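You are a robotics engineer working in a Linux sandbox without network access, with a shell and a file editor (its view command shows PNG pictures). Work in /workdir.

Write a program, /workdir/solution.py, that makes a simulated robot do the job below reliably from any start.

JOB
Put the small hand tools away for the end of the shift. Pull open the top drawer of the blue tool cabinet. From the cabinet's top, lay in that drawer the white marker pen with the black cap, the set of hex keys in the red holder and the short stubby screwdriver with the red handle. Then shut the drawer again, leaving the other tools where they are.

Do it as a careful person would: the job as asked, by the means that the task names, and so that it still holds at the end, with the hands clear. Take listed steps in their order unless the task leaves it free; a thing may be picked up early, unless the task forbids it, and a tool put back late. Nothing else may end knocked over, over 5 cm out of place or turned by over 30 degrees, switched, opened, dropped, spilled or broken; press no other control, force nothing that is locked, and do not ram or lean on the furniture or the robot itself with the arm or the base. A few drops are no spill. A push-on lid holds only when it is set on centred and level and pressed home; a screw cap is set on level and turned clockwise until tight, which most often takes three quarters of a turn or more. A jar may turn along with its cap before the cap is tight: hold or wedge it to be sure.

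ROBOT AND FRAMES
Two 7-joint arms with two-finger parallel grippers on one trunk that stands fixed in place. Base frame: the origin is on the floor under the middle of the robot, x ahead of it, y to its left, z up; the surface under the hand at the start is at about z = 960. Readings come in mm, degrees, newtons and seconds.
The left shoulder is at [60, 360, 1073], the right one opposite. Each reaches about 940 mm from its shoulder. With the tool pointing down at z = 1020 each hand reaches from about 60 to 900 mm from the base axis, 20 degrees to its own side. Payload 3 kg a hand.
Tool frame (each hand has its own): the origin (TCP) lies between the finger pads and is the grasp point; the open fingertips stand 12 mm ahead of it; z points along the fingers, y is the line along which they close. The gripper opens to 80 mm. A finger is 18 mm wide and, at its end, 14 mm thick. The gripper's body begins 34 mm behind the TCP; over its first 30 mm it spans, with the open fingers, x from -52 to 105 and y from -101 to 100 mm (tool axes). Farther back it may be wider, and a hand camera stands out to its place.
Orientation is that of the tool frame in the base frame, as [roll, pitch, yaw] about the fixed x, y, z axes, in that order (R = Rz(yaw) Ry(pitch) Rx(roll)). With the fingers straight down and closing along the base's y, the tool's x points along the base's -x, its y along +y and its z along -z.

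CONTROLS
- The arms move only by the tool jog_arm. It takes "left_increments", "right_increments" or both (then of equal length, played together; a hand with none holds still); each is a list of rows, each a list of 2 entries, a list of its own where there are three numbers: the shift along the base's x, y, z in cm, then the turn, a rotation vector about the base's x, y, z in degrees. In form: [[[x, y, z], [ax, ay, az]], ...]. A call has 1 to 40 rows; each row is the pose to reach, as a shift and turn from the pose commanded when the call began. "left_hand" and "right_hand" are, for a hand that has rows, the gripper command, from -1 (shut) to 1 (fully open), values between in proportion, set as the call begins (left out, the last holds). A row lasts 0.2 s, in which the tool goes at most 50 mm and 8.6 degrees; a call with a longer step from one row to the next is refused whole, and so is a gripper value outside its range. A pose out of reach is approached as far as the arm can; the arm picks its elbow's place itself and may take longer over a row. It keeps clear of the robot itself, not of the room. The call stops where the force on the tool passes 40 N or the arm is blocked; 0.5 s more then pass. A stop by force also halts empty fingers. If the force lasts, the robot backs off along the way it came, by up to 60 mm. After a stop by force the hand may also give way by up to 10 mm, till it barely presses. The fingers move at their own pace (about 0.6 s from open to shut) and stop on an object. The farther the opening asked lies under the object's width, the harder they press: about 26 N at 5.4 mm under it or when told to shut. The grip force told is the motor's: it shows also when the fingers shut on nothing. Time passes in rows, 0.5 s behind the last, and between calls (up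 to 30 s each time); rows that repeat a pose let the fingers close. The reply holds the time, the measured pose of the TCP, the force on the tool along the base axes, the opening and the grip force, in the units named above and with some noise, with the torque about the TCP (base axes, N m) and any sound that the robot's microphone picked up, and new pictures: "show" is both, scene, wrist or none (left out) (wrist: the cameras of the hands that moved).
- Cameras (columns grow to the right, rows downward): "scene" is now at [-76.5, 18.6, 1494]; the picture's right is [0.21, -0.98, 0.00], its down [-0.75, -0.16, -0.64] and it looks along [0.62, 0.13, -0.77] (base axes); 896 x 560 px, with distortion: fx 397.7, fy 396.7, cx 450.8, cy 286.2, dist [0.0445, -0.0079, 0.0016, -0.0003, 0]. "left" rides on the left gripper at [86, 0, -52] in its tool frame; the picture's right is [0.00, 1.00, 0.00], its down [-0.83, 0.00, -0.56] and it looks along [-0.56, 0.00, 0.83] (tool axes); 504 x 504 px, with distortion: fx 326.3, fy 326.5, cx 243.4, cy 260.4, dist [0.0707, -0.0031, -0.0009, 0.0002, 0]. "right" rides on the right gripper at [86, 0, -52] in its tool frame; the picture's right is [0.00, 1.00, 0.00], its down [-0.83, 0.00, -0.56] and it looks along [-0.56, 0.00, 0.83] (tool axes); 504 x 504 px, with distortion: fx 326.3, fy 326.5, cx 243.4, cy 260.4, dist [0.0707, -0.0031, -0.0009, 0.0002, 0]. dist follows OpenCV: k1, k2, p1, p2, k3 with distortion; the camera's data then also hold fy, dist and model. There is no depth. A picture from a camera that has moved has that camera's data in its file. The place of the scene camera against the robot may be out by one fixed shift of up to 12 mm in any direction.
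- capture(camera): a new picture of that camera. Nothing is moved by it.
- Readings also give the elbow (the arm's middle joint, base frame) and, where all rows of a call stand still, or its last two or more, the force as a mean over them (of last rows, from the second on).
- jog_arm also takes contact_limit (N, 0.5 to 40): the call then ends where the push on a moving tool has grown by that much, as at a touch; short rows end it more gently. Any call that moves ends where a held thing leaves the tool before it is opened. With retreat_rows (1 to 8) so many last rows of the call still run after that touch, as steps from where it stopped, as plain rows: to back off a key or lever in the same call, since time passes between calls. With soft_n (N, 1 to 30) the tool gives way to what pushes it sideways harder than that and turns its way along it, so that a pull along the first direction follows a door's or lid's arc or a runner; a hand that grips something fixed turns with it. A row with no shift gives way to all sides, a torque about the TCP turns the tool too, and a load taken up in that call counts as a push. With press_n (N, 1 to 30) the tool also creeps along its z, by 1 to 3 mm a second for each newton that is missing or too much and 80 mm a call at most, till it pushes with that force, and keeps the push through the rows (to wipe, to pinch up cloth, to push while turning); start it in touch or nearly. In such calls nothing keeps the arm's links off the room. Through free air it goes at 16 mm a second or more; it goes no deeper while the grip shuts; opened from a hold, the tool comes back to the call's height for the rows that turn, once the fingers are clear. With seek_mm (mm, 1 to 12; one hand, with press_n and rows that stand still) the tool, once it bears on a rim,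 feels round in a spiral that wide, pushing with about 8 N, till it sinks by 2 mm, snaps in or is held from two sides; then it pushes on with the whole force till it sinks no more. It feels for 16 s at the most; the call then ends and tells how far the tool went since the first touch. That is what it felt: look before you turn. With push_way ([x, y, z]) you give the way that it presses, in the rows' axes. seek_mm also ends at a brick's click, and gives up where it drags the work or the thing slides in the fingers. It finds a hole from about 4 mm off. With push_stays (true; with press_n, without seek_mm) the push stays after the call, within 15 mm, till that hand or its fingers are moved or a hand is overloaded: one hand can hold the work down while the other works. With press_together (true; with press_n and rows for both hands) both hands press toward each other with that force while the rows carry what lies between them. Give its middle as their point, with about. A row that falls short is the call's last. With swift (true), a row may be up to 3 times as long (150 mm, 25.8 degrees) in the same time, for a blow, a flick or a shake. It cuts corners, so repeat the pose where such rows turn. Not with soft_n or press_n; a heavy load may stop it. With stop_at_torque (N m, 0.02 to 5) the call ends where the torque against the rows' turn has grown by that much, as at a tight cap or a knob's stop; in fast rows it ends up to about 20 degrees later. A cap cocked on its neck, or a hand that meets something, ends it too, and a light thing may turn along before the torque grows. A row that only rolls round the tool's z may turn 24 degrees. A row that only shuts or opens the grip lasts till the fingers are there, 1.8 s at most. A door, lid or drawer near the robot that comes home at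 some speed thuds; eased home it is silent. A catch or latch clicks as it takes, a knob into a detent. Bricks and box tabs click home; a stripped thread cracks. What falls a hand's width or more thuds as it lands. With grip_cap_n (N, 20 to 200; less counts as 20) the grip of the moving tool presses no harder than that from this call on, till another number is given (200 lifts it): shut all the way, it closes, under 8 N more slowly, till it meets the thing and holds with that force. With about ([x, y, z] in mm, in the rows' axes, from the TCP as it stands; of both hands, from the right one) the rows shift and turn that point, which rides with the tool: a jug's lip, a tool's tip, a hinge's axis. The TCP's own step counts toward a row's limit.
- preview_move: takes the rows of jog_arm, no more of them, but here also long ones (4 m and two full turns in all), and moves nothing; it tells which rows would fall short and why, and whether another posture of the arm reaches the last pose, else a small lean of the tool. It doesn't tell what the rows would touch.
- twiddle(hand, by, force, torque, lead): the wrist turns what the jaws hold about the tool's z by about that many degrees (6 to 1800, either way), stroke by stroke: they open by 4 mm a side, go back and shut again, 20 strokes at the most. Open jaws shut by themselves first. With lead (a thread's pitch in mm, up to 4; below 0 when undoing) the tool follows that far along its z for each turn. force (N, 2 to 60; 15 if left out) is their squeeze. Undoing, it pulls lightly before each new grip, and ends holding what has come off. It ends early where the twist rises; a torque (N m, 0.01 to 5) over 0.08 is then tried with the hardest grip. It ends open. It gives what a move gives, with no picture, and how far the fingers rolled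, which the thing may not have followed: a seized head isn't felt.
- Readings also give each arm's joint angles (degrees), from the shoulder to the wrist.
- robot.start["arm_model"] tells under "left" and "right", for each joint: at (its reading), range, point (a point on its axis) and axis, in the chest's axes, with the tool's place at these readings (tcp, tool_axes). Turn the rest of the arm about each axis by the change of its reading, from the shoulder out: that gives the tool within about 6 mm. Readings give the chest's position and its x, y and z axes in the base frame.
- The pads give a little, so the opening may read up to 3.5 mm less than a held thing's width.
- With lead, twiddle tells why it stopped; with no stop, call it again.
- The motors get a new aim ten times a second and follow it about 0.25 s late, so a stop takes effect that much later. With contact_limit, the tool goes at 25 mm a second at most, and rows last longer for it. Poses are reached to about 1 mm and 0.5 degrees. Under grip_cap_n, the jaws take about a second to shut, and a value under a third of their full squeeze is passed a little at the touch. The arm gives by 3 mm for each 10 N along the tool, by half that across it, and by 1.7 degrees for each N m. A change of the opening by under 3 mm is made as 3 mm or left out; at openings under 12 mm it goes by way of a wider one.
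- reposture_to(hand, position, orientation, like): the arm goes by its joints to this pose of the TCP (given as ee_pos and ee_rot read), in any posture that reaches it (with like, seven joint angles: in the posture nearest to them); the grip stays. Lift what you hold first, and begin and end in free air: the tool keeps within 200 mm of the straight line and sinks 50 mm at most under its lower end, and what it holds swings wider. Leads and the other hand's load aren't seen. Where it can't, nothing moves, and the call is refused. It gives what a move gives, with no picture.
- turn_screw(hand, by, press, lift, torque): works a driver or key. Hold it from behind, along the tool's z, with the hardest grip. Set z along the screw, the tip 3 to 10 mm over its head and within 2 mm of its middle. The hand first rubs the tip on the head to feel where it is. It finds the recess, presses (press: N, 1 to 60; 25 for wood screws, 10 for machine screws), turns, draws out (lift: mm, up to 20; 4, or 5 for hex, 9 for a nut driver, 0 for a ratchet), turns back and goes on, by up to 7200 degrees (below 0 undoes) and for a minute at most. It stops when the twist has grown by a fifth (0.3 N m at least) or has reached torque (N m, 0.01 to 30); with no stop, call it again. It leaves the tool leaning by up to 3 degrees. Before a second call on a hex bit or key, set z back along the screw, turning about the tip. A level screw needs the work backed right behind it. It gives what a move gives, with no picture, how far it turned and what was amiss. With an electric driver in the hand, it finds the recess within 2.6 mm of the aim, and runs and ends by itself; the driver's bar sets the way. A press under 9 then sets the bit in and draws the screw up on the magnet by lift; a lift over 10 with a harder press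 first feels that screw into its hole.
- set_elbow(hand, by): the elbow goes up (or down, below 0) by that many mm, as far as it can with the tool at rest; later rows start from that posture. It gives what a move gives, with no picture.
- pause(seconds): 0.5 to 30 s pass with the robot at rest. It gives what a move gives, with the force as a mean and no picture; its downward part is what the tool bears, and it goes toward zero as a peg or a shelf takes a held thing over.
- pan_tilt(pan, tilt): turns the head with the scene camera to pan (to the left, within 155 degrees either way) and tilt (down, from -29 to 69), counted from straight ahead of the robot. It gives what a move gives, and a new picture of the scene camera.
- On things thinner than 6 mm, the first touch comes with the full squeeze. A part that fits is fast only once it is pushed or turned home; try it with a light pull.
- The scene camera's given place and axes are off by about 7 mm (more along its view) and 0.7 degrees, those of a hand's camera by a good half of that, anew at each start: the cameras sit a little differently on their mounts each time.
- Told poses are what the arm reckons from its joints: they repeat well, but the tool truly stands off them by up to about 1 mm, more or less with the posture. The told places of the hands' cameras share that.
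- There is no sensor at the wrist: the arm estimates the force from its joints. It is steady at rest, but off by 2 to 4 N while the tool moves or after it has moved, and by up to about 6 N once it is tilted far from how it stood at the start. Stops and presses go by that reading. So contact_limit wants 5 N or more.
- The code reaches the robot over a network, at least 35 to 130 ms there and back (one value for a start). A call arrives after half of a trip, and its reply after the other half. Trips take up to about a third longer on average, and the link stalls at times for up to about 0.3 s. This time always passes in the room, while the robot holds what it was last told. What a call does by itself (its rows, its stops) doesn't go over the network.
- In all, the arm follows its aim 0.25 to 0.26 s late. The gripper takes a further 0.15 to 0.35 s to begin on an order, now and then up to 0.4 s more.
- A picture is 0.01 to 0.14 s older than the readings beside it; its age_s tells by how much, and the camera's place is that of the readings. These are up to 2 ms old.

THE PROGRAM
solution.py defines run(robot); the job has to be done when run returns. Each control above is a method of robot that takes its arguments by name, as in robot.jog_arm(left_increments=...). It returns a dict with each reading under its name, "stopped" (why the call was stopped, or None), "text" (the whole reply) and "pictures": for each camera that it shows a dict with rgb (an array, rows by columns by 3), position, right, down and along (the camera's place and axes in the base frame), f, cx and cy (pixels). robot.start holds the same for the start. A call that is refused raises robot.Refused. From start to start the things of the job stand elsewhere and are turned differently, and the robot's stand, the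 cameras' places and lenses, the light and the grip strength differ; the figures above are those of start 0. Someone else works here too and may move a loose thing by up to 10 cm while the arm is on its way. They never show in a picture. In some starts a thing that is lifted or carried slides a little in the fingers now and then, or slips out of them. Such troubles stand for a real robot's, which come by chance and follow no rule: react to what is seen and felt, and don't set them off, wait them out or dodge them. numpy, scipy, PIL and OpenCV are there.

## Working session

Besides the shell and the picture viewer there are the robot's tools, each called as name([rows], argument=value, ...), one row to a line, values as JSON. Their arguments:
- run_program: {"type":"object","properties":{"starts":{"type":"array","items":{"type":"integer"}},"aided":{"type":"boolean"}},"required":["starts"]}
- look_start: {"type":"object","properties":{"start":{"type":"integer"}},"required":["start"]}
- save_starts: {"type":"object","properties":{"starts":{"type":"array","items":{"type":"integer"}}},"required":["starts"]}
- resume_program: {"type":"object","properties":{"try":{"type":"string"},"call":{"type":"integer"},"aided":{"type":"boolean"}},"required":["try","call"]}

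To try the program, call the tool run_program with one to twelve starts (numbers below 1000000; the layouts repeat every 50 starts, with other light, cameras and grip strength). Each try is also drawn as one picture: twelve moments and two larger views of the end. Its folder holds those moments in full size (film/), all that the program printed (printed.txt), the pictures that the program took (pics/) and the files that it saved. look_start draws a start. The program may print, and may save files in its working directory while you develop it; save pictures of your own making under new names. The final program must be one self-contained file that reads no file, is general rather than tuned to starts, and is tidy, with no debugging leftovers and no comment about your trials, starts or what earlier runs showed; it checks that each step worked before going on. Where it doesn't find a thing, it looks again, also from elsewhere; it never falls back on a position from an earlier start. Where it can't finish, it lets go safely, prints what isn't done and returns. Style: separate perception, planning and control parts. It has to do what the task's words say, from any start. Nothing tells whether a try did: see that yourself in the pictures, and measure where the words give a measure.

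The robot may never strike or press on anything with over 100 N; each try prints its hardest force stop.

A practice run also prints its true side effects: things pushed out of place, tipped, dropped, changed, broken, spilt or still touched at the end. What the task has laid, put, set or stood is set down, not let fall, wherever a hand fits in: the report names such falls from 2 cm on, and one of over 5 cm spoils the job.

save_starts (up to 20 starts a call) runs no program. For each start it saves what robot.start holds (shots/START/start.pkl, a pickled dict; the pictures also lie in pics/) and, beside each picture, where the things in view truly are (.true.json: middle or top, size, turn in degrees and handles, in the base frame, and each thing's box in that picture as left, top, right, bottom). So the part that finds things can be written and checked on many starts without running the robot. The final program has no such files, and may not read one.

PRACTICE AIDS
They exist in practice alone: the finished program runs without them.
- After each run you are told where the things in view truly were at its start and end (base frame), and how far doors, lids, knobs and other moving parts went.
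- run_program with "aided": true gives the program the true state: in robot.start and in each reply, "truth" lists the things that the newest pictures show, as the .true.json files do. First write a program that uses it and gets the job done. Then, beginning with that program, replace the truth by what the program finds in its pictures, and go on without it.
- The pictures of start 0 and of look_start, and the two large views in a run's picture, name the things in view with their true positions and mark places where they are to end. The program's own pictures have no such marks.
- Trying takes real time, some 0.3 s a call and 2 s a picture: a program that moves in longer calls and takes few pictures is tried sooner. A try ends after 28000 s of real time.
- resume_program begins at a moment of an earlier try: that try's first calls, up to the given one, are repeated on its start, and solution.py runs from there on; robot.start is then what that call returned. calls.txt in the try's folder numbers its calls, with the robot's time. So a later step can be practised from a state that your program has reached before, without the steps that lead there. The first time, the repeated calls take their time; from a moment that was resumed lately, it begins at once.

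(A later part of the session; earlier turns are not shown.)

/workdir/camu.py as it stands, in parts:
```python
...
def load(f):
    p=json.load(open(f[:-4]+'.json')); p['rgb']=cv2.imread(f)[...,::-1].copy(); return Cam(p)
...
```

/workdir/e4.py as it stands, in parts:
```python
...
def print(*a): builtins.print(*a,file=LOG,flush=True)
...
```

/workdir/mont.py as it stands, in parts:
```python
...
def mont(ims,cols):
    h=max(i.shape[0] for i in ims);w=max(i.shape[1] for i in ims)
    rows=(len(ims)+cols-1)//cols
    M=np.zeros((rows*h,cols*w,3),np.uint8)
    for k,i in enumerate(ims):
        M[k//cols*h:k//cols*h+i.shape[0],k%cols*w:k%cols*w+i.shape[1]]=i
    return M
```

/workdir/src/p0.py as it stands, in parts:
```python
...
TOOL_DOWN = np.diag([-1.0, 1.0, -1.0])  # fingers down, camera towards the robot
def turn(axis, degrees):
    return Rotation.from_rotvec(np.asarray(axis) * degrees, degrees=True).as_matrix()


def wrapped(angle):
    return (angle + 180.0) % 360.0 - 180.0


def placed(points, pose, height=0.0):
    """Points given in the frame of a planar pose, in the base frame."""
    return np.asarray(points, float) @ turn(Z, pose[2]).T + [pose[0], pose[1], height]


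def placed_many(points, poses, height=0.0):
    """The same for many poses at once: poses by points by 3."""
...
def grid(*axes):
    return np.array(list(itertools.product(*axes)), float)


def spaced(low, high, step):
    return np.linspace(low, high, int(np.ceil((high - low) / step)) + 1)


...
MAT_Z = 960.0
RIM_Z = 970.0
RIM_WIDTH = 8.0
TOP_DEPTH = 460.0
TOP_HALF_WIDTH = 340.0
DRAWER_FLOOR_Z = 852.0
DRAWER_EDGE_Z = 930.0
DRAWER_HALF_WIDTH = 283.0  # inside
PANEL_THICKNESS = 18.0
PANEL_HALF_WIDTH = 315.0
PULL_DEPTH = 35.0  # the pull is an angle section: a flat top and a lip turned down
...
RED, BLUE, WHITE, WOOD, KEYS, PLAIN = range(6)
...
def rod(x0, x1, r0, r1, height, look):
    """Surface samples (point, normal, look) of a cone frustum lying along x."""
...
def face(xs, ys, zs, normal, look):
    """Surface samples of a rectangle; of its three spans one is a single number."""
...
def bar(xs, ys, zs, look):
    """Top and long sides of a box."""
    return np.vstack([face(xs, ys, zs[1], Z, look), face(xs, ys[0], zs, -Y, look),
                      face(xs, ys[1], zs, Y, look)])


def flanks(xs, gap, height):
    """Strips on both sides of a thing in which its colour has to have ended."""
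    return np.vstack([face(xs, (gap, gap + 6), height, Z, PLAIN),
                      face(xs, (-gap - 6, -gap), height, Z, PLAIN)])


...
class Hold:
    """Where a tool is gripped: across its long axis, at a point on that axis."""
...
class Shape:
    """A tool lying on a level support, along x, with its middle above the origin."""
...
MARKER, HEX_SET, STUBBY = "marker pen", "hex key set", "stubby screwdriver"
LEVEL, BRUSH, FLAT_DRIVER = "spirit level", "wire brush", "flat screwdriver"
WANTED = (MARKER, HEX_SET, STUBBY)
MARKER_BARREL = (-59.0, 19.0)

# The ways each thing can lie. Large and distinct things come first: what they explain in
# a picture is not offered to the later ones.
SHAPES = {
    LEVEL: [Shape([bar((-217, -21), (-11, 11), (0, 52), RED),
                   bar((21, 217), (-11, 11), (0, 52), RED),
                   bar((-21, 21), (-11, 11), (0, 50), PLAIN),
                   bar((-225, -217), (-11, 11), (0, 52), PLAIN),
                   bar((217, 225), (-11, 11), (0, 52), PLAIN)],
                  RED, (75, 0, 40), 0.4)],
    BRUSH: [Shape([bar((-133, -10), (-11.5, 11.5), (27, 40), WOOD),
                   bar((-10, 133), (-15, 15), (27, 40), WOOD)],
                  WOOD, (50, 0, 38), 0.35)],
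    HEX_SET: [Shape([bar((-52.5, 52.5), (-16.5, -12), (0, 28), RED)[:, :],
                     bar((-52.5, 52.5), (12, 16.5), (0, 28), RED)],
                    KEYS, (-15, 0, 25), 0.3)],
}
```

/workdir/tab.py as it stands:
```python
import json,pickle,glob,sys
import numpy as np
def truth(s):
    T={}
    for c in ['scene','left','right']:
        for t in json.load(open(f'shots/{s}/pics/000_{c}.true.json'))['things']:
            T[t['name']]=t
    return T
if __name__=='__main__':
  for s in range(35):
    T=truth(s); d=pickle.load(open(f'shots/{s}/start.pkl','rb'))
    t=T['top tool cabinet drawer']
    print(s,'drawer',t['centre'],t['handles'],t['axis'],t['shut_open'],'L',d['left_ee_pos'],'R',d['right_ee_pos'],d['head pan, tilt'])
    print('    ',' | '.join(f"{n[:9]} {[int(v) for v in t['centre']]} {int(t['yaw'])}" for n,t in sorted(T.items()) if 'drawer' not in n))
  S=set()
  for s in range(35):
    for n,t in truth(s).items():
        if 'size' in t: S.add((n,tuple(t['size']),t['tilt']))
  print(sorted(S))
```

```bash
cd /workdir/src; python3 - <<'E'
s=open('p0.py').read()
i=s.index("# The ways each thing can lie.")
s=s[:i]+'''# The ways each thing can lie. Large and distinct things come first: what they explain in
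# a picture is not offered to the later ones.
SHAPES = {
    LEVEL: [Shape([bar((-217, -21), (-11, 11), (0, 52), RED),
                   bar((21, 217), (-11, 11), (0, 52), RED),
                   bar((-21, 21), (-11, 11), (0, 50), PLAIN),
                   bar((-225, -217), (-11, 11), (0, 52), PLAIN),
                   bar((217, 225), (-11, 11), (0, 52), PLAIN)],
                  RED, (75, 0, 40), 0.4)],
    BRUSH: [Shape([bar((-133, -10), (-11.5, 11.5), (27, 40), WOOD),
                   bar((-10, 133), (-15, 15), (27, 40), WOOD)],
                  WOOD, (50, 0, 38), 0.35)],
    HEX_SET: [Shape([face((-52.5, 52.5), -16.5, (0, 28), -Y, RED),
                     face((-52.5, 52.5), 16.5, (0, 28), Y, RED),
                     face((-52.5, 52.5), (-16.5, -12), 28, Z, RED),
                     face((-52.5, 52.5), (12, 16.5), 28, Z, RED),
                     face((-48, 18), (-10, 10), 27, Z, KEYS)],
                    KEYS, (-15, 0, 26), 0.3,
                    hold=Hold(14, 33, (-4, -16, 8, -28, 20), 10, 16, False)),
              Shape([bar((-52.5, 52.5), (-14, 14), (30, 33), RED)],
                    RED, (0, 0, 33), 0.6, surround=flanks((-52, 52), 24, 33),
                    hold=Hold(16, 28, (0, -14, 14), 10, 16, False))],
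    STUBBY: [Shape([rod(-47.5, -46, 0, 10, 16.5, RED), rod(-46, -39, 10, 17, 16.5, RED),
                    rod(-39, -22, 17.5, 17.5, 16.5, PLAIN), rod(-22, -6, 17.5, 14, 16.5, PLAIN),
                    rod(-6, 4, 14, 14.5, 16.5, RED), rod(4, 5.5, 14, 3, 16.5, RED),
                    rod(5.5, 47.5, 3, 3, 16.5, PLAIN)],
                   RED, (-1, 0, 24), 0.2,
                   hold=Hold(16.5, 35, (-27, -32, -21), 6, 11, True))],
    FLAT_DRIVER: [Shape([rod(-107, -104, 0, 11, 15.5, BLUE), rod(-104, -92, 11, 16.5, 15.5, BLUE),
                         rod(-92, -26, 16.5, 13.5, 15.5, PLAIN), rod(-26, -4, 13.5, 13, 15.5, BLUE),
                         rod(-4, 107, 3, 3, 15.5, PLAIN)],
                        BLUE, (-15, 0, 24), 0.3)],
    MARKER: [Shape([rod(-67.5, -59, 7, 8, 9, PLAIN), rod(*MARKER_BARREL, 9, 9, 9, WHITE),
                    rod(19, 67.5, 9.5, 9, 9, PLAIN)],
                   WHITE, (-20, 0, 13), 0.35, surround=flanks(MARKER_BARREL, 17, 9),
                   hold=Hold(9, 18, (-2, -14, 8, -28, -40, 30), 7, 14, True))],
}

# The gripper in the tool frame, as boxes (x span, y span, z span). A finger's y counts
# outwards from its pad.
OPEN_WIDTH = 80.0
FINGERTIP = 12.5
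FINGER_BOXES = [((-9, 9), (0, 14), (4, FINGERTIP)), ((-9, 9), (0, 16), (-9, 4)),
                ((-10.5, 10.5), (8, 24), (-34, -14))]
HAND_BOXES = [((-19, 20), (-95, 95), (-100, -34)), ((-19, 20), (-103, 103), (-100, -44)),
              ((-52, -22), (-18, 18), (-88, -43)),  # housing opposite the camera
              ((75, 102), (-15, 15), (-88, -47)), ((95, 111), (-15, 15), (-80, -62)),  # camera
              ((-46, 46), (-25, 25), (-200, -103)), ((-33, 33), (-95, 46), (-150, -103))]
WRIST_BEHIND = 207.0  # the wrist's centre from the TCP, along and across the tool
WRIST_ASIDE = 88.0


def box_skin(boxes, step):
    """Points on the faces of boxes."""
    skins = []
    for box in boxes:
        points = grid(*(spaced(low, high, step) for low, high in box))
        skins.append(points[np.isclose(points[:, :, None], box).any(axis=(1, 2))])
    return np.vstack(skins)


def both_fingers(finger, opening):
    one = finger + [0, opening / 2, 0]
    return np.vstack([one, one * [1, -1, 1]])


FINGER_SKIN = box_skin(FINGER_BOXES, 6)
HAND_SKIN = box_skin(HAND_BOXES, 14)


'''
open('p0.py','w').write(s)
E
cat > p1.py <<'E'
# ======================================================================================
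# Perception
# ======================================================================================

def ramp(values, low, high):
    return np.clip((values - low) / (high - low), 0.0, 1.0)


class View:
    """A picture with its camera, and the parts of it that are hidden or explained."""

    def __init__(self, picture):
        self.position = np.array(picture["position"], np.float32)
        self.axes = np.array([picture["right"], picture["down"], picture["along"]], np.float32)
        self.matrix = np.array([[picture["f"], 0, picture["cx"]],
                                [0, picture.get("fy", picture["f"]), picture["cy"]], [0, 0, 1]])
        self.distortion = np.array(picture.get("dist", np.zeros(5)), float)
        self.rgb = cv2.GaussianBlur(np.asarray(picture["rgb"], np.float32), (0, 0), 0.7)
        self.grey = self.rgb.mean(axis=2)
        red, _, blue = self.rgb.transpose(2, 0, 1)
        self.blueness = ramp((blue - red) / (blue + 10), 0.22, 0.45)
        self.free = np.ones(self.grey.shape, np.uint8)

    def pixels(self, points):
        """Columns and rows of points, and whether they lie in front of the lens."""
        local = (points - self.position) @ self.axes.T
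        depth = np.maximum(local[..., 2], 1.0)
        x, y = np.clip(local[..., 0] / depth, -2, 2), np.clip(local[..., 1] / depth, -2, 2)
        k1, k2, p1, p2, k3 = self.distortion.tolist()
        (fx, _, cx), (_, fy, cy) = self.matrix[:2].tolist()
        r2 = np.minimum(x * x + y * y, 3.0)
        scale = 1 + r2 * (k1 + r2 * (k2 + r2 * k3))
        u = fx * (x * scale + 2 * p1 * x * y + p2 * (r2 + 2 * x * x)) + cx
        v = fy * (y * scale + 2 * p2 * x * y + p1 * (r2 + 2 * y * y)) + cy
        return u, v, local[..., 2] > 1.0

    def cells(self, points):
        """Rows and columns to index the picture with, and which points can be seen there."""
        u, v, ahead = self.pixels(points)
        rows, columns = self.grey.shape
        inside = ahead & (u >= 0) & (u <= columns - 1) & (v >= 0) & (v <= rows - 1)
        row = np.where(inside, v + 0.5, 0).astype(np.intp)
        column = np.where(inside, u + 0.5, 0).astype(np.intp)
        return row, column, inside & (self.free[row, column] > 0)

    def sample(self, image, points):
        row, column, seen = self.cells(points)
        return image[row, column], seen

    def onto_plane(self, u, v, height):
        """Where the rays through pixels meet a level plane."""
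        pixels = np.c_[u, v].astype(np.float64).reshape(-1, 1, 2)
        flat = cv2.undistortPoints(pixels, self.matrix, self.distortion).reshape(-1, 2)
        rays = np.c_[flat, np.ones(len(flat))] @ self.axes
        rays = rays[rays[:, 2] < -0.1]
        return self.position + rays * ((height - self.position[2]) / rays[:, 2:])

    def cover(self, points, margin):
        """Leave out of later searches what a convex thing hides, with a margin in mm."""
        u, v, ahead = self.pixels(points)
        if ahead.sum() < 3:
            return
        hull = cv2.convexHull(np.c_[u, v][ahead].round().astype(np.int32))
        distance = np.median(np.linalg.norm(points - self.position, axis=1))
        cv2.fillConvexPoly(self.free, hull, 0)
        cv2.polylines(self.free, [hull], True, 0, int(2 * margin * self.matrix[0, 0] / distance) + 1)

    def cover_fingers(self, position, orientation, opening):
        for box in FINGER_BOXES:
            for finger in np.split(both_fingers(grid(*box), opening), 2):
                self.cover(finger @ orientation.T + position, 6)

    def looks(self, ground):
        """How much each pixel has each look, given the brightness of the dark support."""
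        red, green, blue = self.rgb.transpose(2, 0, 1)
        top, bottom = self.rgb.max(axis=2), self.rgb.min(axis=2)
        warmth = (green - blue) / (red + 10)
        looks = np.zeros((6, *red.shape), np.float32)
        looks[RED] = ramp((red - np.maximum(green, blue)) / (red + 10) - np.maximum(warmth, 0),
                          0.12, 0.32)
        looks[BLUE] = self.blueness * ramp(top / ground, 1.2, 1.8)
        looks[WHITE] = (ramp(bottom, min(1.7 * ground, 140), min(2.6 * ground, 190))
                        * ramp(bottom / (top + 1), 0.55, 0.7))
        looks[WOOD] = (ramp(warmth, 0.05, 0.13) * ramp((red - green) / (red + 10), 0.0, 0.06)
                       * ramp(red / ground, 1.2, 1.7) * (1 - looks[RED]))
        leafy = ramp((green - red) / (green + 10), 0.15, 0.3) * ramp(top / ground, 1.1, 1.6)
        looks[KEYS] = np.maximum.reduce([looks[BLUE], looks[WHITE], leafy,
                                         ramp(warmth, 0.2, 0.35) * ramp(top / ground, 1.2, 1.8)])
        looks[PLAIN] = 1 - looks[:PLAIN].max(axis=0)
        return looks


def climb(score, pose, steps):
    """Improve a planar pose by pattern search with the given (shift, turn) step sizes."""
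    moves = grid((0, -1, 1), (0, -1, 1), (0, -1, 1))
    for shift, swing in steps:
        for _ in range(6):
            poses = pose + moves @ turn(Z, pose[2]).T * [shift, shift, swing]
            best = int(np.argmax(score(poses)))
            pose = poses[best]
            if best == 0:
                break
    return pose


def rim_line(inset):
    """Points round the cabinet's top, that far inside the rim, and their outward normals."""
    front, back = RIM_WIDTH + inset, TOP_DEPTH - RIM_WIDTH - inset
    side = TOP_HALF_WIDTH - RIM_WIDTH - inset
    across, along = np.linspace(-300, 300, 61), np.linspace(40, TOP_DEPTH - 40, 39)
    edges = [(grid([front], across, [0]), -X), (grid([back], across, [0]), X),
             (grid(along, [-side], [0]), -Y), (grid(along, [side], [0]), Y)]
    return (np.vstack([points for points, _ in edges]),
            np.vstack([np.tile(normal, (len(points), 1)) for points, normal in edges]))


def rim_contrast(view, poses, bands):
    """How well the blue of the rim ends where the mat would begin, from -1 to 1."""
    edge, outward = rim_line(0)
    camera = turn(Z, -poses[0, 2]) @ (view.position - [*poses[0, :2], 0])
    from_outside = ((camera - edge) * outward).sum(axis=1) > 0
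    edge[:, 2] = np.where(from_outside, RIM_Z, MAT_Z + 1)
    contrast = 0.0
    for band in bands:
        rim, rim_seen = view.sample(view.blueness, placed_many(edge + band * outward, poses))
        mat, mat_seen = view.sample(view.blueness, placed_many(edge - band * outward, poses))
        contrast += ((rim - mat) * (rim_seen & mat_seen)).mean(axis=1)
    return contrast / len(bands)


def refine_cabinet(views, pose, steps):
    """The cabinet's pose near a guess, and how well the pictures bear it out."""
    def score(poses, bands=(1, 2, 3, 5)):
        return np.mean([rim_contrast(view, poses, bands) for view in views], axis=0)

    pose = climb(lambda poses: score(poses, (4, 7)), pose, steps)
    pose = climb(score, pose, ((2, 0.3), (1, 0.15), (0.5, 0.08)))
    return pose, float(score(pose[None], (5,))[0])


def find_cabinet(view):
    """The pose of the dark mat in its blue rim in front of the robot, or None."""
    near_blue = cv2.dilate(view.blueness, np.ones((5, 5), np.uint8))
    dark = (1 - view.blueness) * ramp(view.grey / np.median(view.grey), 1.3, 0.9)
    rim, mat = rim_line(-RIM_WIDTH / 2)[0][::3], rim_line(25)[0][::3]
    best, best_score = None, 0.0
    for yaw in range(-12, 13, 2):
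        poses = grid(np.arange(250, 680, 8), np.arange(-360, 361, 8), [yaw])
        on_rim, rim_seen = view.sample(near_blue, placed_many(rim, poses, RIM_Z))
        on_mat, mat_seen = view.sample(dark, placed_many(mat, poses, MAT_Z + 5))
        scores = (on_rim * on_mat * rim_seen * mat_seen).mean(axis=1)
        if scores.max() > best_score:
            best, best_score = poses[scores.argmax()], scores.max()
    if best is None:
        return None
    pose, contrast = refine_cabinet([view], best, ((4, 1.0), (3, 0.5)))
    return pose if contrast > 0.3 else None


def drawer_opening(view, cabinet):
    """How far the top drawer is out, from where its blue panel meets the pull; or None."""
    across = np.linspace(-250, 250, 51)
    dull = 1 - view.blueness
    dark = dull * ramp(view.grey, 130, 90)

    def share(image, offsets):
        strip = placed(grid(offsets, across, [0]), cabinet, DRAWER_EDGE_Z)
        values, seen = view.sample(image, strip)
        return values[seen].mean() if seen.mean() > 0.15 else 0.0

    def score(opening):
        inside = share(dark, np.linspace(30 - opening, -30, 6)) if opening > 70 else 0.0
        return inside * min(share(view.blueness, np.array([1, 3, 6, 10]) - opening),
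                            share(dull, np.array([-1, -3, -6, -10]) - opening))

    openings = np.arange(70.0, 380.0)
    scores = np.array([score(opening) for opening in openings])
    return float(openings[scores.argmax()]) if scores.max() > 0.5 else None


@dataclass
class Sighting:
    shape: Shape
    pose: np.ndarray
    support: float  # height of what it lies on
    evidence: float = 0.0  # pixels that speak for it, less those that speak against
    match: float = 0.0  # the same as a share of its coloured pixels
    seen: float = 0.0  # share of its coloured parts that the picture shows

    @property
    def in_drawer(self):
        return self.support == DRAWER_FLOOR_Z

    def outline(self):
        return placed(self.shape.outline, self.pose, self.support)

    def is_credible(self):
        least_seen = min(0.3, 40 / self.shape.length)
        return self.match >= self.shape.least_match and self.seen >= least_seen and self.evidence > 40


class Finder:
    """Fits the shapes to one picture of one support: the mat, or the drawer's floor."""

    def __init__(self, view, cabinet, support, xs, half_width):
        self.view, self.cabinet, self.support = view, cabinet, support
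        self.xs, self.half_width = xs, half_width
        ground = grid(spaced(*xs, 8), spaced(-half_width, half_width, 8), [0])
        values, seen = view.sample(view.grey, placed(ground, cabinet, support))
        self.looks = view.looks(max(float(np.median(values[seen])), 15.0) if seen.any() else 45.0)

    def on_support(self, points):
        local = (points[:, :2] - self.cabinet[:2]) @ turn(Z, self.cabinet[2])[:2, :2]
        return ((local[:, 0] > self.xs[0]) & (local[:, 0] < self.xs[1])
                & (np.abs(local[:, 1]) < self.half_width))

    def weigh(self, shape, poses, count):
        """For each pose: the evidence, and its coloured pixels that are seen and in all."""
        samples = shape.samples[:count]
        look = samples[:, 6].astype(np.intp)
        points = placed_many(samples[:, :3], poses, self.support)
        normals = placed_many(samples[:, 3:6], poses * [0, 0, 1])
        sight = self.view.position - points
        facing = np.maximum(np.einsum("ijk,ijk->ij", sight, normals), 0)
        pixels = (facing / np.einsum("ijk,ijk->ij", sight, sight) ** 1.5
                  * self.view.matrix[0, 0] ** 2 * shape.area / len(samples))
        row, column, seen = self.view.cells(points)
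        agrees = self.looks[look, row, column]
        coloured = look != PLAIN
        votes = np.where(coloured, 2 * agrees - 1, agrees - 1)
        return ((pixels * votes * seen).sum(axis=1), (pixels * seen) @ coloured, pixels @ coloured)

    def judge(self, shape, pose):
        evidence, shown, whole = (value[0] for value in self.weigh(shape, pose[None], 2000))
        return Sighting(shape, pose, self.support, evidence, evidence / (shown + 1e-6),
                        shown / (whole + 1e-6))

    def refine(self, shape, pose):
        swing = 100 / shape.length
        steps = [(shift, shift * swing) for shift in (5, 2.5, 1.2, 0.6)]
        return self.judge(shape, climb(lambda poses: self.weigh(shape, poses, 1500)[0], pose, steps))

    def guesses(self, shape):
        """The few best poses among those that put the shape's anchor on its colour."""
        v, u = np.nonzero((self.looks[shape.colour] > 0.5) & (self.view.free > 0))
        if len(u) < 10:
            return []
        spots = self.view.onto_plane(u, v, self.support + shape.anchor[2])
        cell = 5.0 + shape.length / 80
        spots = np.unique(np.round(spots[self.on_support(spots), :2] / cell), axis=0) * cell
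        spots = spots[::len(spots) // 1200 + 1]
        if not len(spots):
            return []
        best = []
        for yaw in np.arange(0, 360, min(15, 2000 / shape.length)):
            poses = np.c_[spots - (turn(Z, yaw) @ shape.anchor)[:2], np.full(len(spots), yaw)]
            evidence = self.weigh(shape, poses, 250)[0]
            best.append((evidence.max(), poses[evidence.argmax()]))
        return [pose for evidence, pose in sorted(best, key=lambda b: -b[0])[:5] if evidence > 0]

    def find(self, name, known=None):
        """The thing in this picture, or None. What it explains is covered."""
        for shape in SHAPES[name]:
            fits = [self.refine(shape, known.pose)] if known and known.shape is shape else []
            if not fits or fits[0].match < 0.6 or not fits[0].is_credible():
                fits += [self.refine(shape, pose) for pose in self.guesses(shape)]
            fits = [fit for fit in fits if fit.is_credible()
                    and self.on_support(placed([shape.anchor], fit.pose))[0]]
            if fits:
                best = max(fits, key=lambda fit: fit.evidence)
                if name == MARKER:
                    best.pose = self.cap_forward(best)
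                self.view.cover(best.outline(), 3)
                return best
        return None

    def cap_forward(self, marker):
        """The marker's pose, turned if need be so that the cap is at the model's cap end.

        The black cap hardly differs from the support, but it is shaded and glossy across its
        width, and the support beyond the other end is even.
        """
        middle = np.mean(MARKER_BARREL)
        unevenness = []
        for way in (1, -1):
            patch = grid(middle + way * np.arange(54, 84, 2), np.arange(-14, 15), [9])
            values, seen = self.view.sample(self.view.grey, placed(patch, marker.pose, self.support))
            shades = np.log(values + 5).reshape(-1, 29)[seen.reshape(-1, 29).all(axis=1)]
            if len(shades) < 4:
                return marker.pose
            profile = np.median(shades, axis=0)
            unevenness.append(np.abs(profile[4:-4] - np.linspace(profile[0], profile[-1], 29)[4:-4]).mean())
        if unevenness[0] >= unevenness[1]:
            return marker.pose
        return np.array([*placed([[2 * middle, 0, 0]], marker.pose)[0, :2], marker.pose[2] + 180])


def mat_finder(view, cabinet):
    return Finder(view, cabinet, MAT_Z, (RIM_WIDTH, TOP_DEPTH - RIM_WIDTH),
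                  TOP_HALF_WIDTH - RIM_WIDTH)


def drawer_finder(view, cabinet, opening):
    top = grid(spaced(0, TOP_DEPTH, 20), spaced(-TOP_HALF_WIDTH, TOP_HALF_WIDTH, 20),
               (DRAWER_EDGE_Z, RIM_Z))
    front = grid((-PULL_DEPTH - opening, PANEL_THICKNESS - opening),
                 spaced(-PANEL_HALF_WIDTH, PANEL_HALF_WIDTH, 20), [DRAWER_EDGE_Z])
    view.cover(placed(top, cabinet), 2)
    view.cover(placed(front, cabinet), 2)
    return Finder(view, cabinet, DRAWER_FLOOR_Z, (PANEL_THICKNESS - opening, 80.0), DRAWER_HALF_WIDTH)


E
cd /workdir; cat > tp.py <<'E'
import sys,time
exec(open('src/p0.py').read()+open('src/p1.py').read())
from tab import *
np.set_printoptions(suppress=True,precision=1,linewidth=200)
for s in range(int(sys.argv[1]),int(sys.argv[2])):
    d=pickle.load(open(f'shots/{s}/start.pkl','rb'));T=truth(s)
    c=T['top tool cabinet drawer']['centre'];cab=np.array([c[0]-130,c[1],0.])
    t0=time.time();v=View(d['pictures']['scene']);p=find_cabinet(v)
    print(s,'cab',None if p is None else (p-cab,round(refine_cabinet([v],p,())[1],2)),round(time.time()-t0,1),end=' ')
    for side in ('right','left'):
        v=View(d['pictures'][side]);v.cover_fingers(np.array(d[side+'_ee_pos']),TOOL_DOWN,80)
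        F=mat_finder(v,cab);t0=time.time();o=[]
        for n in SHAPES:
            t=T[n];tp=np.array([*t['centre'][:2],t['yaw']]);j=F.judge(SHAPES[n][0],tp)
            f=F.find(n)
            if f is None:
                if j.seen>.3:o.append(f'MISS {n[:4]} seen{j.seen:.2f} m{j.match:.2f}')
            else:
                e=f.pose-tp;e[2]=wrapped(e[2])
                if n in(LEVEL,HEX_SET):e[2]=(e[2]+90)%180-90
                bad=np.abs(e[:2]).max()>12 or abs(e[2])>10
                if bad or n in WANTED:o.append(f"{'BAD ' if bad else ''}{n[:4]}{e.round().astype(int)} m{f.match:.2f} s{f.seen:.1f}")
        print('|',side[0],' '.join(o),end=' ')
    print(round(time.time()-t0,1))
E
python3 tp.py 0 35
```

```text
0 cab (array([2. , 0. , 0.3]), 0.86) 0.5 | r hex [-8 -3  1] m0.77 s1.0 stub[-9 -3 -1] m0.81 s1.0 BAD flat[137 -32  32] m0.79 s0.7 mark[-8 -3 -1] m0.83 s1.0 | l  1.4
1 cab (array([ 9. ,  2. , -0.3]), 0.68) 0.5 | r BAD spir[ 15 -22  -4] m0.53 s0.4 hex [ 0 -2  0] m0.86 s1.0 BAD stub[ -39    1 -143] m0.90 s0.5 BAD flat[  78 -296  -36] m0.51 s0.9 | l stub[ -2 -11  -4] m0.74 s0.4 1.1
2 cab (array([-39.7,  11.9,   0.8]), 0.39) 0.5 | r hex [-1  5 -1] m0.81 s1.0 MISS stub seen0.54 m-0.61 MISS flat seen0.45 m-1.02 mark[3 6 0] m0.76 s1.0 | l BAD stub[ 25  32 161] m0.78 s1.0 1.5
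3 cab (array([-18.6,   4.5,   1. ]), 0.45) 0.5 | r MISS spir seen0.33 m0.90 hex [-4 -3  0] m0.89 s1.0 BAD stub[-124  242  -98] m0.70 s1.0 mark[-2  0 -1] m0.71 s1.0 | l  0.8
4 cab (array([-56.6,   4.9,  -0. ]), 0.43) 0.4 | r hex [-5 -2 -1] m0.81 s1.0 BAD stub[-152  119    7] m0.84 s0.5 BAD flat[ 117 -188   86] m0.30 s0.4 | l  0.8
5 cab (array([  9.4, -11.8,  -0.4]), 0.85) 0.5 | r hex [-5 -1  1] m0.90 s1.0 stub[-6  0 -2] m0.70 s1.0 BAD flat[ 131 -342  -36] m0.50 s0.9 mark[-6  0  0] m0.83 s1.0 | l  0.8
6 cab (array([-49.1,   4.9,   0.1]), 0.43) 0.5 | r hex [-2 -3  0] m0.74 s1.0 BAD stub[-134   91    5] m0.68 s1.0 BAD flat[ 119 -417   93] m0.40 s0.2 mark[-1 -2 -1] m0.76 s1.0 | l BAD wire[  2 -49  -1] m0.40 s0.9 BAD hex [90 42 10] m0.66 s0.3 BAD mark[-93 393  53] m0.52 s0.7 1.6
7 cab (array([-2.6,  3. ,  0.8]), 0.52) 0.4 | r BAD hex [-12  -4   1] m0.58 s0.9 BAD stub[ -42    3 -158] m0.79 s1.0 MISS mark seen1.00 m0.20 | l BAD spir[12 -2  1] m0.84 s1.0 BAD flat[13 -5 -4] m0.78 s1.0 1.2
8 cab (array([-3.5,  8.5, -0.1]), 0.71) 0.4 | r MISS spir seen0.35 m0.66 hex [-1 -2  0] m0.78 s1.0 BAD stub[-89  12 -51] m0.67 s1.0 BAD flat[-304 -460  145] m0.31 s0.6 mark[ 0 -3  1] m0.65 s1.0 | l BAD hex [144 189  28] m0.66 s0.4 1.7
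9 cab (array([23.4,  1.9,  0. ]), 0.87) 0.5 | r BAD hex [-21   1   3] m0.73 s0.3 BAD stub[-14   1  12] m0.36 s1.0 BAD flat[  81 -458 -110] m0.61 s1.0 mark[-3 -1 -1] m0.79 s1.0 | l BAD stub[-124  261 -173] m0.66 s0.3 1.3
10 cab (array([-29. ,  17. ,   0.1]), 0.44) 0.5 | r BAD spir[-14 -98  26] m0.61 s0.2 BAD stub[ 7  4 15] m0.57 s0.8 BAD flat[ 107 -464 -105] m0.45 s1.0 mark[5 2 0] m0.86 s1.0 | l hex [-6 10  1] m0.78 s0.7 1.1
11 cab (array([-24.5,  19.5,  -0.3]), 0.49) 0.5 | r hex [-10  -4   0] m0.84 s1.0 BAD stub[ -23  -37 -140] m0.76 s0.7 BAD flat[ 125 -368  -39] m0.44 s0.9 BAD mark[-37 -16 173] m0.67 s0.3 | l BAD hex [-14  22  -2] m0.86 s0.4 BAD stub[ -17  -44 -167] m0.69 s1.0 1.9
12 cab (array([-11. ,   4.1,   1.2]), 0.65) 0.5 | r BAD spir[ 16 -27  -7] m0.46 s0.5 BAD hex [-14   5   1] m0.84 s1.0 BAD stub[-7 -3 18] m0.28 s1.0 BAD flat[167 -73  31] m0.83 s0.6 | l BAD spir[-27 238   0] m0.91 s0.8 BAD hex [-192  274  -62] m0.84 s0.5 BAD stub[ 10  49 176] m0.84 s0.9 1.0
13 cab (array([-49.7,  -5.1,   1.9]), 0.41) 0.5 | r hex [-1  0  1] m0.85 s1.0 BAD stub[-34 -21 141] m0.65 s1.0 BAD flat[ 86 -73  90] m0.32 s0.4 mark[ 1 -2  0] m0.63 s1.0 | l  0.9
14 cab (array([ 4.7, -4.3, -0.3]), 0.66) 0.5 | r hex [ 1 -7  0] m0.80 s1.0 BAD flat[  92 -433  -89] m0.38 s1.0 mark[ 4 -5  0] m0.79 s1.0 | l BAD stub[ -40   39 -127] m0.75 s0.3 BAD flat[-18  -2  -6] m0.70 s1.0 1.7
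15 cab (array([-26.6,  13.5,   0.4]), 0.48) 0.5 | r MISS spir seen0.30 m0.69 hex [-7 -6  0] m0.86 s1.0 BAD stub[-112  -14 -145] m0.61 s1.0 BAD flat[ 126 -274  -38] m0.53 s0.9 | l BAD hex [-20   5  -3] m0.85 s0.4 BAD stub[-33  10  92] m0.67 s0.4 MISS mark seen0.98 m-0.65 2.0
16 cab (array([-27.6,   8. ,   0.3]), 0.47) 0.5 | r hex [-4  1 -1] m0.77 s1.0 BAD stub[-42   5 -70] m0.86 s0.8 BAD flat[ 110 -456 -113] m0.58 s1.0 mark[ 1  0 -1] m0.70 s1.0 | l BAD stub[-47   7 141] m0.77 s1.0 1.4
17 cab (array([-11. ,  16.5,   0.2]), 0.66) 0.4 | r BAD spir[ -6 -20   1] m0.66 s0.4 hex [-9 -6  1] m0.81 s1.0 MISS stub seen0.97 m-0.54 BAD flat[137 -80  36] m0.69 s0.6 mark[-3 -5 -1] m0.58 s1.0 | l BAD stub[   1   45 -175] m0.61 s0.8 1.6
18 cab (array([ 3.2, 23.2, -0.8]), 0.6) 0.5 | r BAD hex [-12   1   0] m0.76 s0.8 BAD stub[-140  -71  -60] m0.81 s0.9 mark[0 7 0] m0.74 s1.0 | l BAD stub[-40   6 148] m0.76 s1.0 1.1
19 cab (array([-8.1, -6.4, -0.2]), 0.52) 0.5 | r hex [-1 -2  0] m0.79 s1.0 stub[ 5 -5 -6] m0.64 s1.0 mark[ 0 -3  1] m0.82 s1.0 | l BAD wire[-12   1 178] m0.79 s0.5 stub[-8  1 -6] m0.76 s0.6 1.4
20 cab (array([-41.6,  17.9,  -0.1]), 0.45) 0.5 | r hex [-3 -2  0] m0.80 s1.0 BAD stub[-192 -174 -178] m0.81 s0.7 BAD flat[ 135 -382  -32] m0.49 s0.9 mark[-1  2 -1] m0.60 s1.0 | l hex [-11   3  -1] m0.82 s0.9 stub[-8 -5  1] m0.59 s1.0 1.7
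21 cab (array([-10. ,   7. ,  -0.5]), 0.41) 0.4 | r BAD spir[ -27 -129   58] m0.40 s0.2 hex [-5 -1  0] m0.89 s1.0 BAD stub[-171   52  -51] m0.76 s0.8 BAD flat[ 109 -465 -112] m0.56 s1.0 mark[-8  2 -1] m0.72 s1.0 | l hex [ 2  5 10] m0.68 s0.4 1.5
22 cab (array([-15.5,   3. ,  -1.1]), 0.48) 0.4 | r BAD spir[  7 -22  -4] m0.54 s0.4 hex [-8  1  0] m0.69 s1.0 BAD flat[134 -88  26] m0.95 s0.5 mark[-1  0  0] m0.79 s1.0 | l stub[-7 10  4] m0.82 s0.9 1.4
23 cab (array([ 8.4, -4.1,  0.1]), 0.87) 0.5 | r hex [-1 -2  0] m0.87 s1.0 BAD stub[ -63   80 -103] m0.82 s1.0 BAD flat[  63 -212  -80] m0.68 s0.8 | l  0.8
24 cab (array([4. , 5.1, 0.7]), 0.82) 0.4 | r MISS spir seen0.38 m0.76 hex [-6  2  1] m0.71 s1.0 BAD stub[-120  117  172] m0.86 s0.7 BAD flat[ 129 -302   -9] m0.31 s0.8 mark[-6  2  0] m0.77 s1.0 | l hex [6 4 1] m0.73 s0.7 BAD stub[   7   11 -150] m0.66 s0.3 1.1
25 cab (array([ 1.8, -6.9, -0.3]), 0.68) 0.5 | r BAD spir[  4 -18   1] m0.64 s0.4 hex [ 8 -4 -1] m0.86 s1.0 BAD stub[ -6 -36 143] m0.78 s1.0 BAD flat[141 -82  93] m0.34 s0.4 mark[ 6 -4  0] m0.76 s1.0 | l BAD stub[ -18  -34 -168] m0.65 s1.0 1.1
26 cab None 0.4 | r BAD spir[-39 -35  35] m0.81 s0.1 hex [-8  5  2] m0.79 s1.0 BAD stub[  -8  -35 -159] m0.29 s1.0 BAD flat[ -48 -445    8] m0.60 s0.3 mark[-5  3  1] m0.66 s1.0 | l  1.2
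27 cab (array([-4.1, 15. ,  0.6]), 0.63) 0.5 | r BAD spir[  2 -15   1] m0.65 s0.4 hex [-4  0  0] m0.73 s1.0 BAD stub[  2   0 130] m0.52 s0.4 mark[5 0 0] m0.67 s1.0 | l BAD hex [48  7 -5] m0.53 s0.5 1.5
28 cab (array([11. ,  9. ,  0.1]), 0.87) 0.4 | r BAD spir[ 49 -38 -23] m0.45 s0.5 BAD hex [-24  -9  42] m0.50 s0.5 BAD stub[-119  -39   81] m0.72 s0.6 BAD flat[  97 -464 -103] m0.55 s1.0 mark[-2 -3 -1] m0.78 s1.0 | l BAD wire[-22  93   1] m0.91 s0.3 BAD hex [-9 34 -1] m0.49 s0.3 stub[-8 -4 -4] m0.73 s1.0 1.3
29 cab (array([25.4, -0. , -1.1]), 0.49) 0.5 | r BAD spir[ 72 -33 -26] m0.51 s0.4 hex [-4  0  0] m0.90 s1.0 BAD stub[-5 -1 12] m0.57 s1.0 BAD flat[  39 -143  -51] m0.56 s1.0 | l BAD mark[-19 -34 180] m0.71 s1.0 1.4
30 cab (array([ -1.5, -15. ,  -0.1]), 0.91) 0.5 | r hex [-2 -4 -1] m0.80 s0.5 BAD flat[87 -2  8] m0.94 s0.5 mark[0 0 2] m0.58 s1.0 | l hex [-8  6 -1] m0.73 s0.7 1.6
31 cab (array([-42.1,  12.9,   0.1]), 0.45) 0.5 | r BAD spir[ 98 -70 -41] m0.50 s0.5 hex [-6 -6 -1] m0.75 s0.8 BAD stub[-177  190 -158] m0.62 s0.4 BAD flat[ 138 -326  -26] m0.31 s0.7 BAD mark[   9   36 -180] m0.76 s1.0 | l BAD stub[-98 129   0] m0.80 s0.7 1.2
32 cab (array([ 2.1, 10.7, -0.1]), 0.47) 0.5 | r hex [-8  3  0] m0.84 s1.0 BAD stub[-172 -169   14] m0.85 s1.0 BAD mark[ 34 -26 179] m0.62 s0.4 | l BAD wire[  -7   37 -177] m0.89 s0.4 stub[ 0 -2  1] m0.68 s1.0 1.2
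33 cab (array([-0.5, -2.5, -0.1]), 0.57) 0.5 | r hex [-2 -1  0] m0.83 s1.0 BAD flat[  56 -428 -106] m0.39 s1.0 mark[-4  0  1] m0.89 s1.0 | l stub[-6 10  5] m0.36 s0.6 1.0
34 cab (array([-28. ,  -5. ,   0.7]), 0.44) 0.4 | r hex [-5  1  1] m0.76 s1.0 BAD stub[-131  156  -30] m0.62 s1.0 BAD flat[  90 -306  -16] m0.58 s0.8 BAD mark[ -41    0 -180] m0.50 s0.9 | l  1.0
```

```bash
cd /workdir; cat > tv.py <<'E'
exec(open('src/p0.py').read()+open('src/p1.py').read())
from tab import *;from mont import mont
out=[]
for s in (7,13,25,16):
    d=pickle.load(open(f'shots/{s}/start.pkl','rb'));T=truth(s)
    c=T['top tool cabinet drawer']['centre'];cab=np.array([c[0]-130,c[1],0.])
    v=View(d['pictures']['right']);F=mat_finder(v,cab)
    t=T[STUBBY];tp=np.array([*t['centre'][:2],t['yaw']]);sh=SHAPES[STUBBY][0]
    u,w,_=v.pixels(placed([[-20,0,16]],tp,960));u=int(u[0]);w=int(w[0])
    crop=lambda im:cv2.resize(im[w-45:w+45,max(u-45,0):max(u-45,0)+90],None,fx=3,fy=3,interpolation=0)
    a=crop(d['pictures']['right']['rgb'][...,::-1].copy());a=np.clip(a*1.6,0,255).astype(np.uint8)
    b=crop(np.dstack([F.looks[BLUE],F.looks[WHITE],F.looks[RED]])*255).astype(np.uint8)
    j=F.refine(sh,tp);print(j.evidence,j.match,j.pose-tp)
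    P=placed(sh.samples[:,:3],j.pose,960);N=placed(sh.samples[:,3:6],j.pose*[0,0,1]);k=((v.position-P)*N).sum(1)>0
    uu,vv,_=v.pixels(P[k])
    for x,y,l in zip(uu,vv,sh.samples[k,6]): cv2.circle(b,(int((x-max(u-45,0)+.5)*3),int((y-w+45.5)*3)),0,(0,255,255) if l==RED else (255,255,0))
    out+=[a,b]
A=mont(out,4)
o=[]
for s in (4,26):
    d=pickle.load(open(f'shots/{s}/start.pkl','rb'));v=View(d['pictures']['scene'])
    dark = (1 - v.blueness) * ramp(v.grey / np.median(v.grey), 1.3, 0.9)
    o.append((np.dstack([v.blueness,dark*.6,0*dark])*255).astype(np.uint8)[60:330,200:740])
cv2.imwrite('v/b.png',np.vstack([A,mont(o,2)]))
E
python3 tv.py
```

```text
300.9497160521395 0.49329746556351056 [-3.15445038  0.40572391  4.04793609]
290.5668618959158 0.46638805269702965 [  5.09011776 -11.97451138 -19.28095872]
305.0664940867465 0.5879705511545509 [ 6.71773637 -1.77803083 -3.30226365]
105.55452507734671 0.3806548869792616 [-2.56418203  5.03969711  8.73501997]
```

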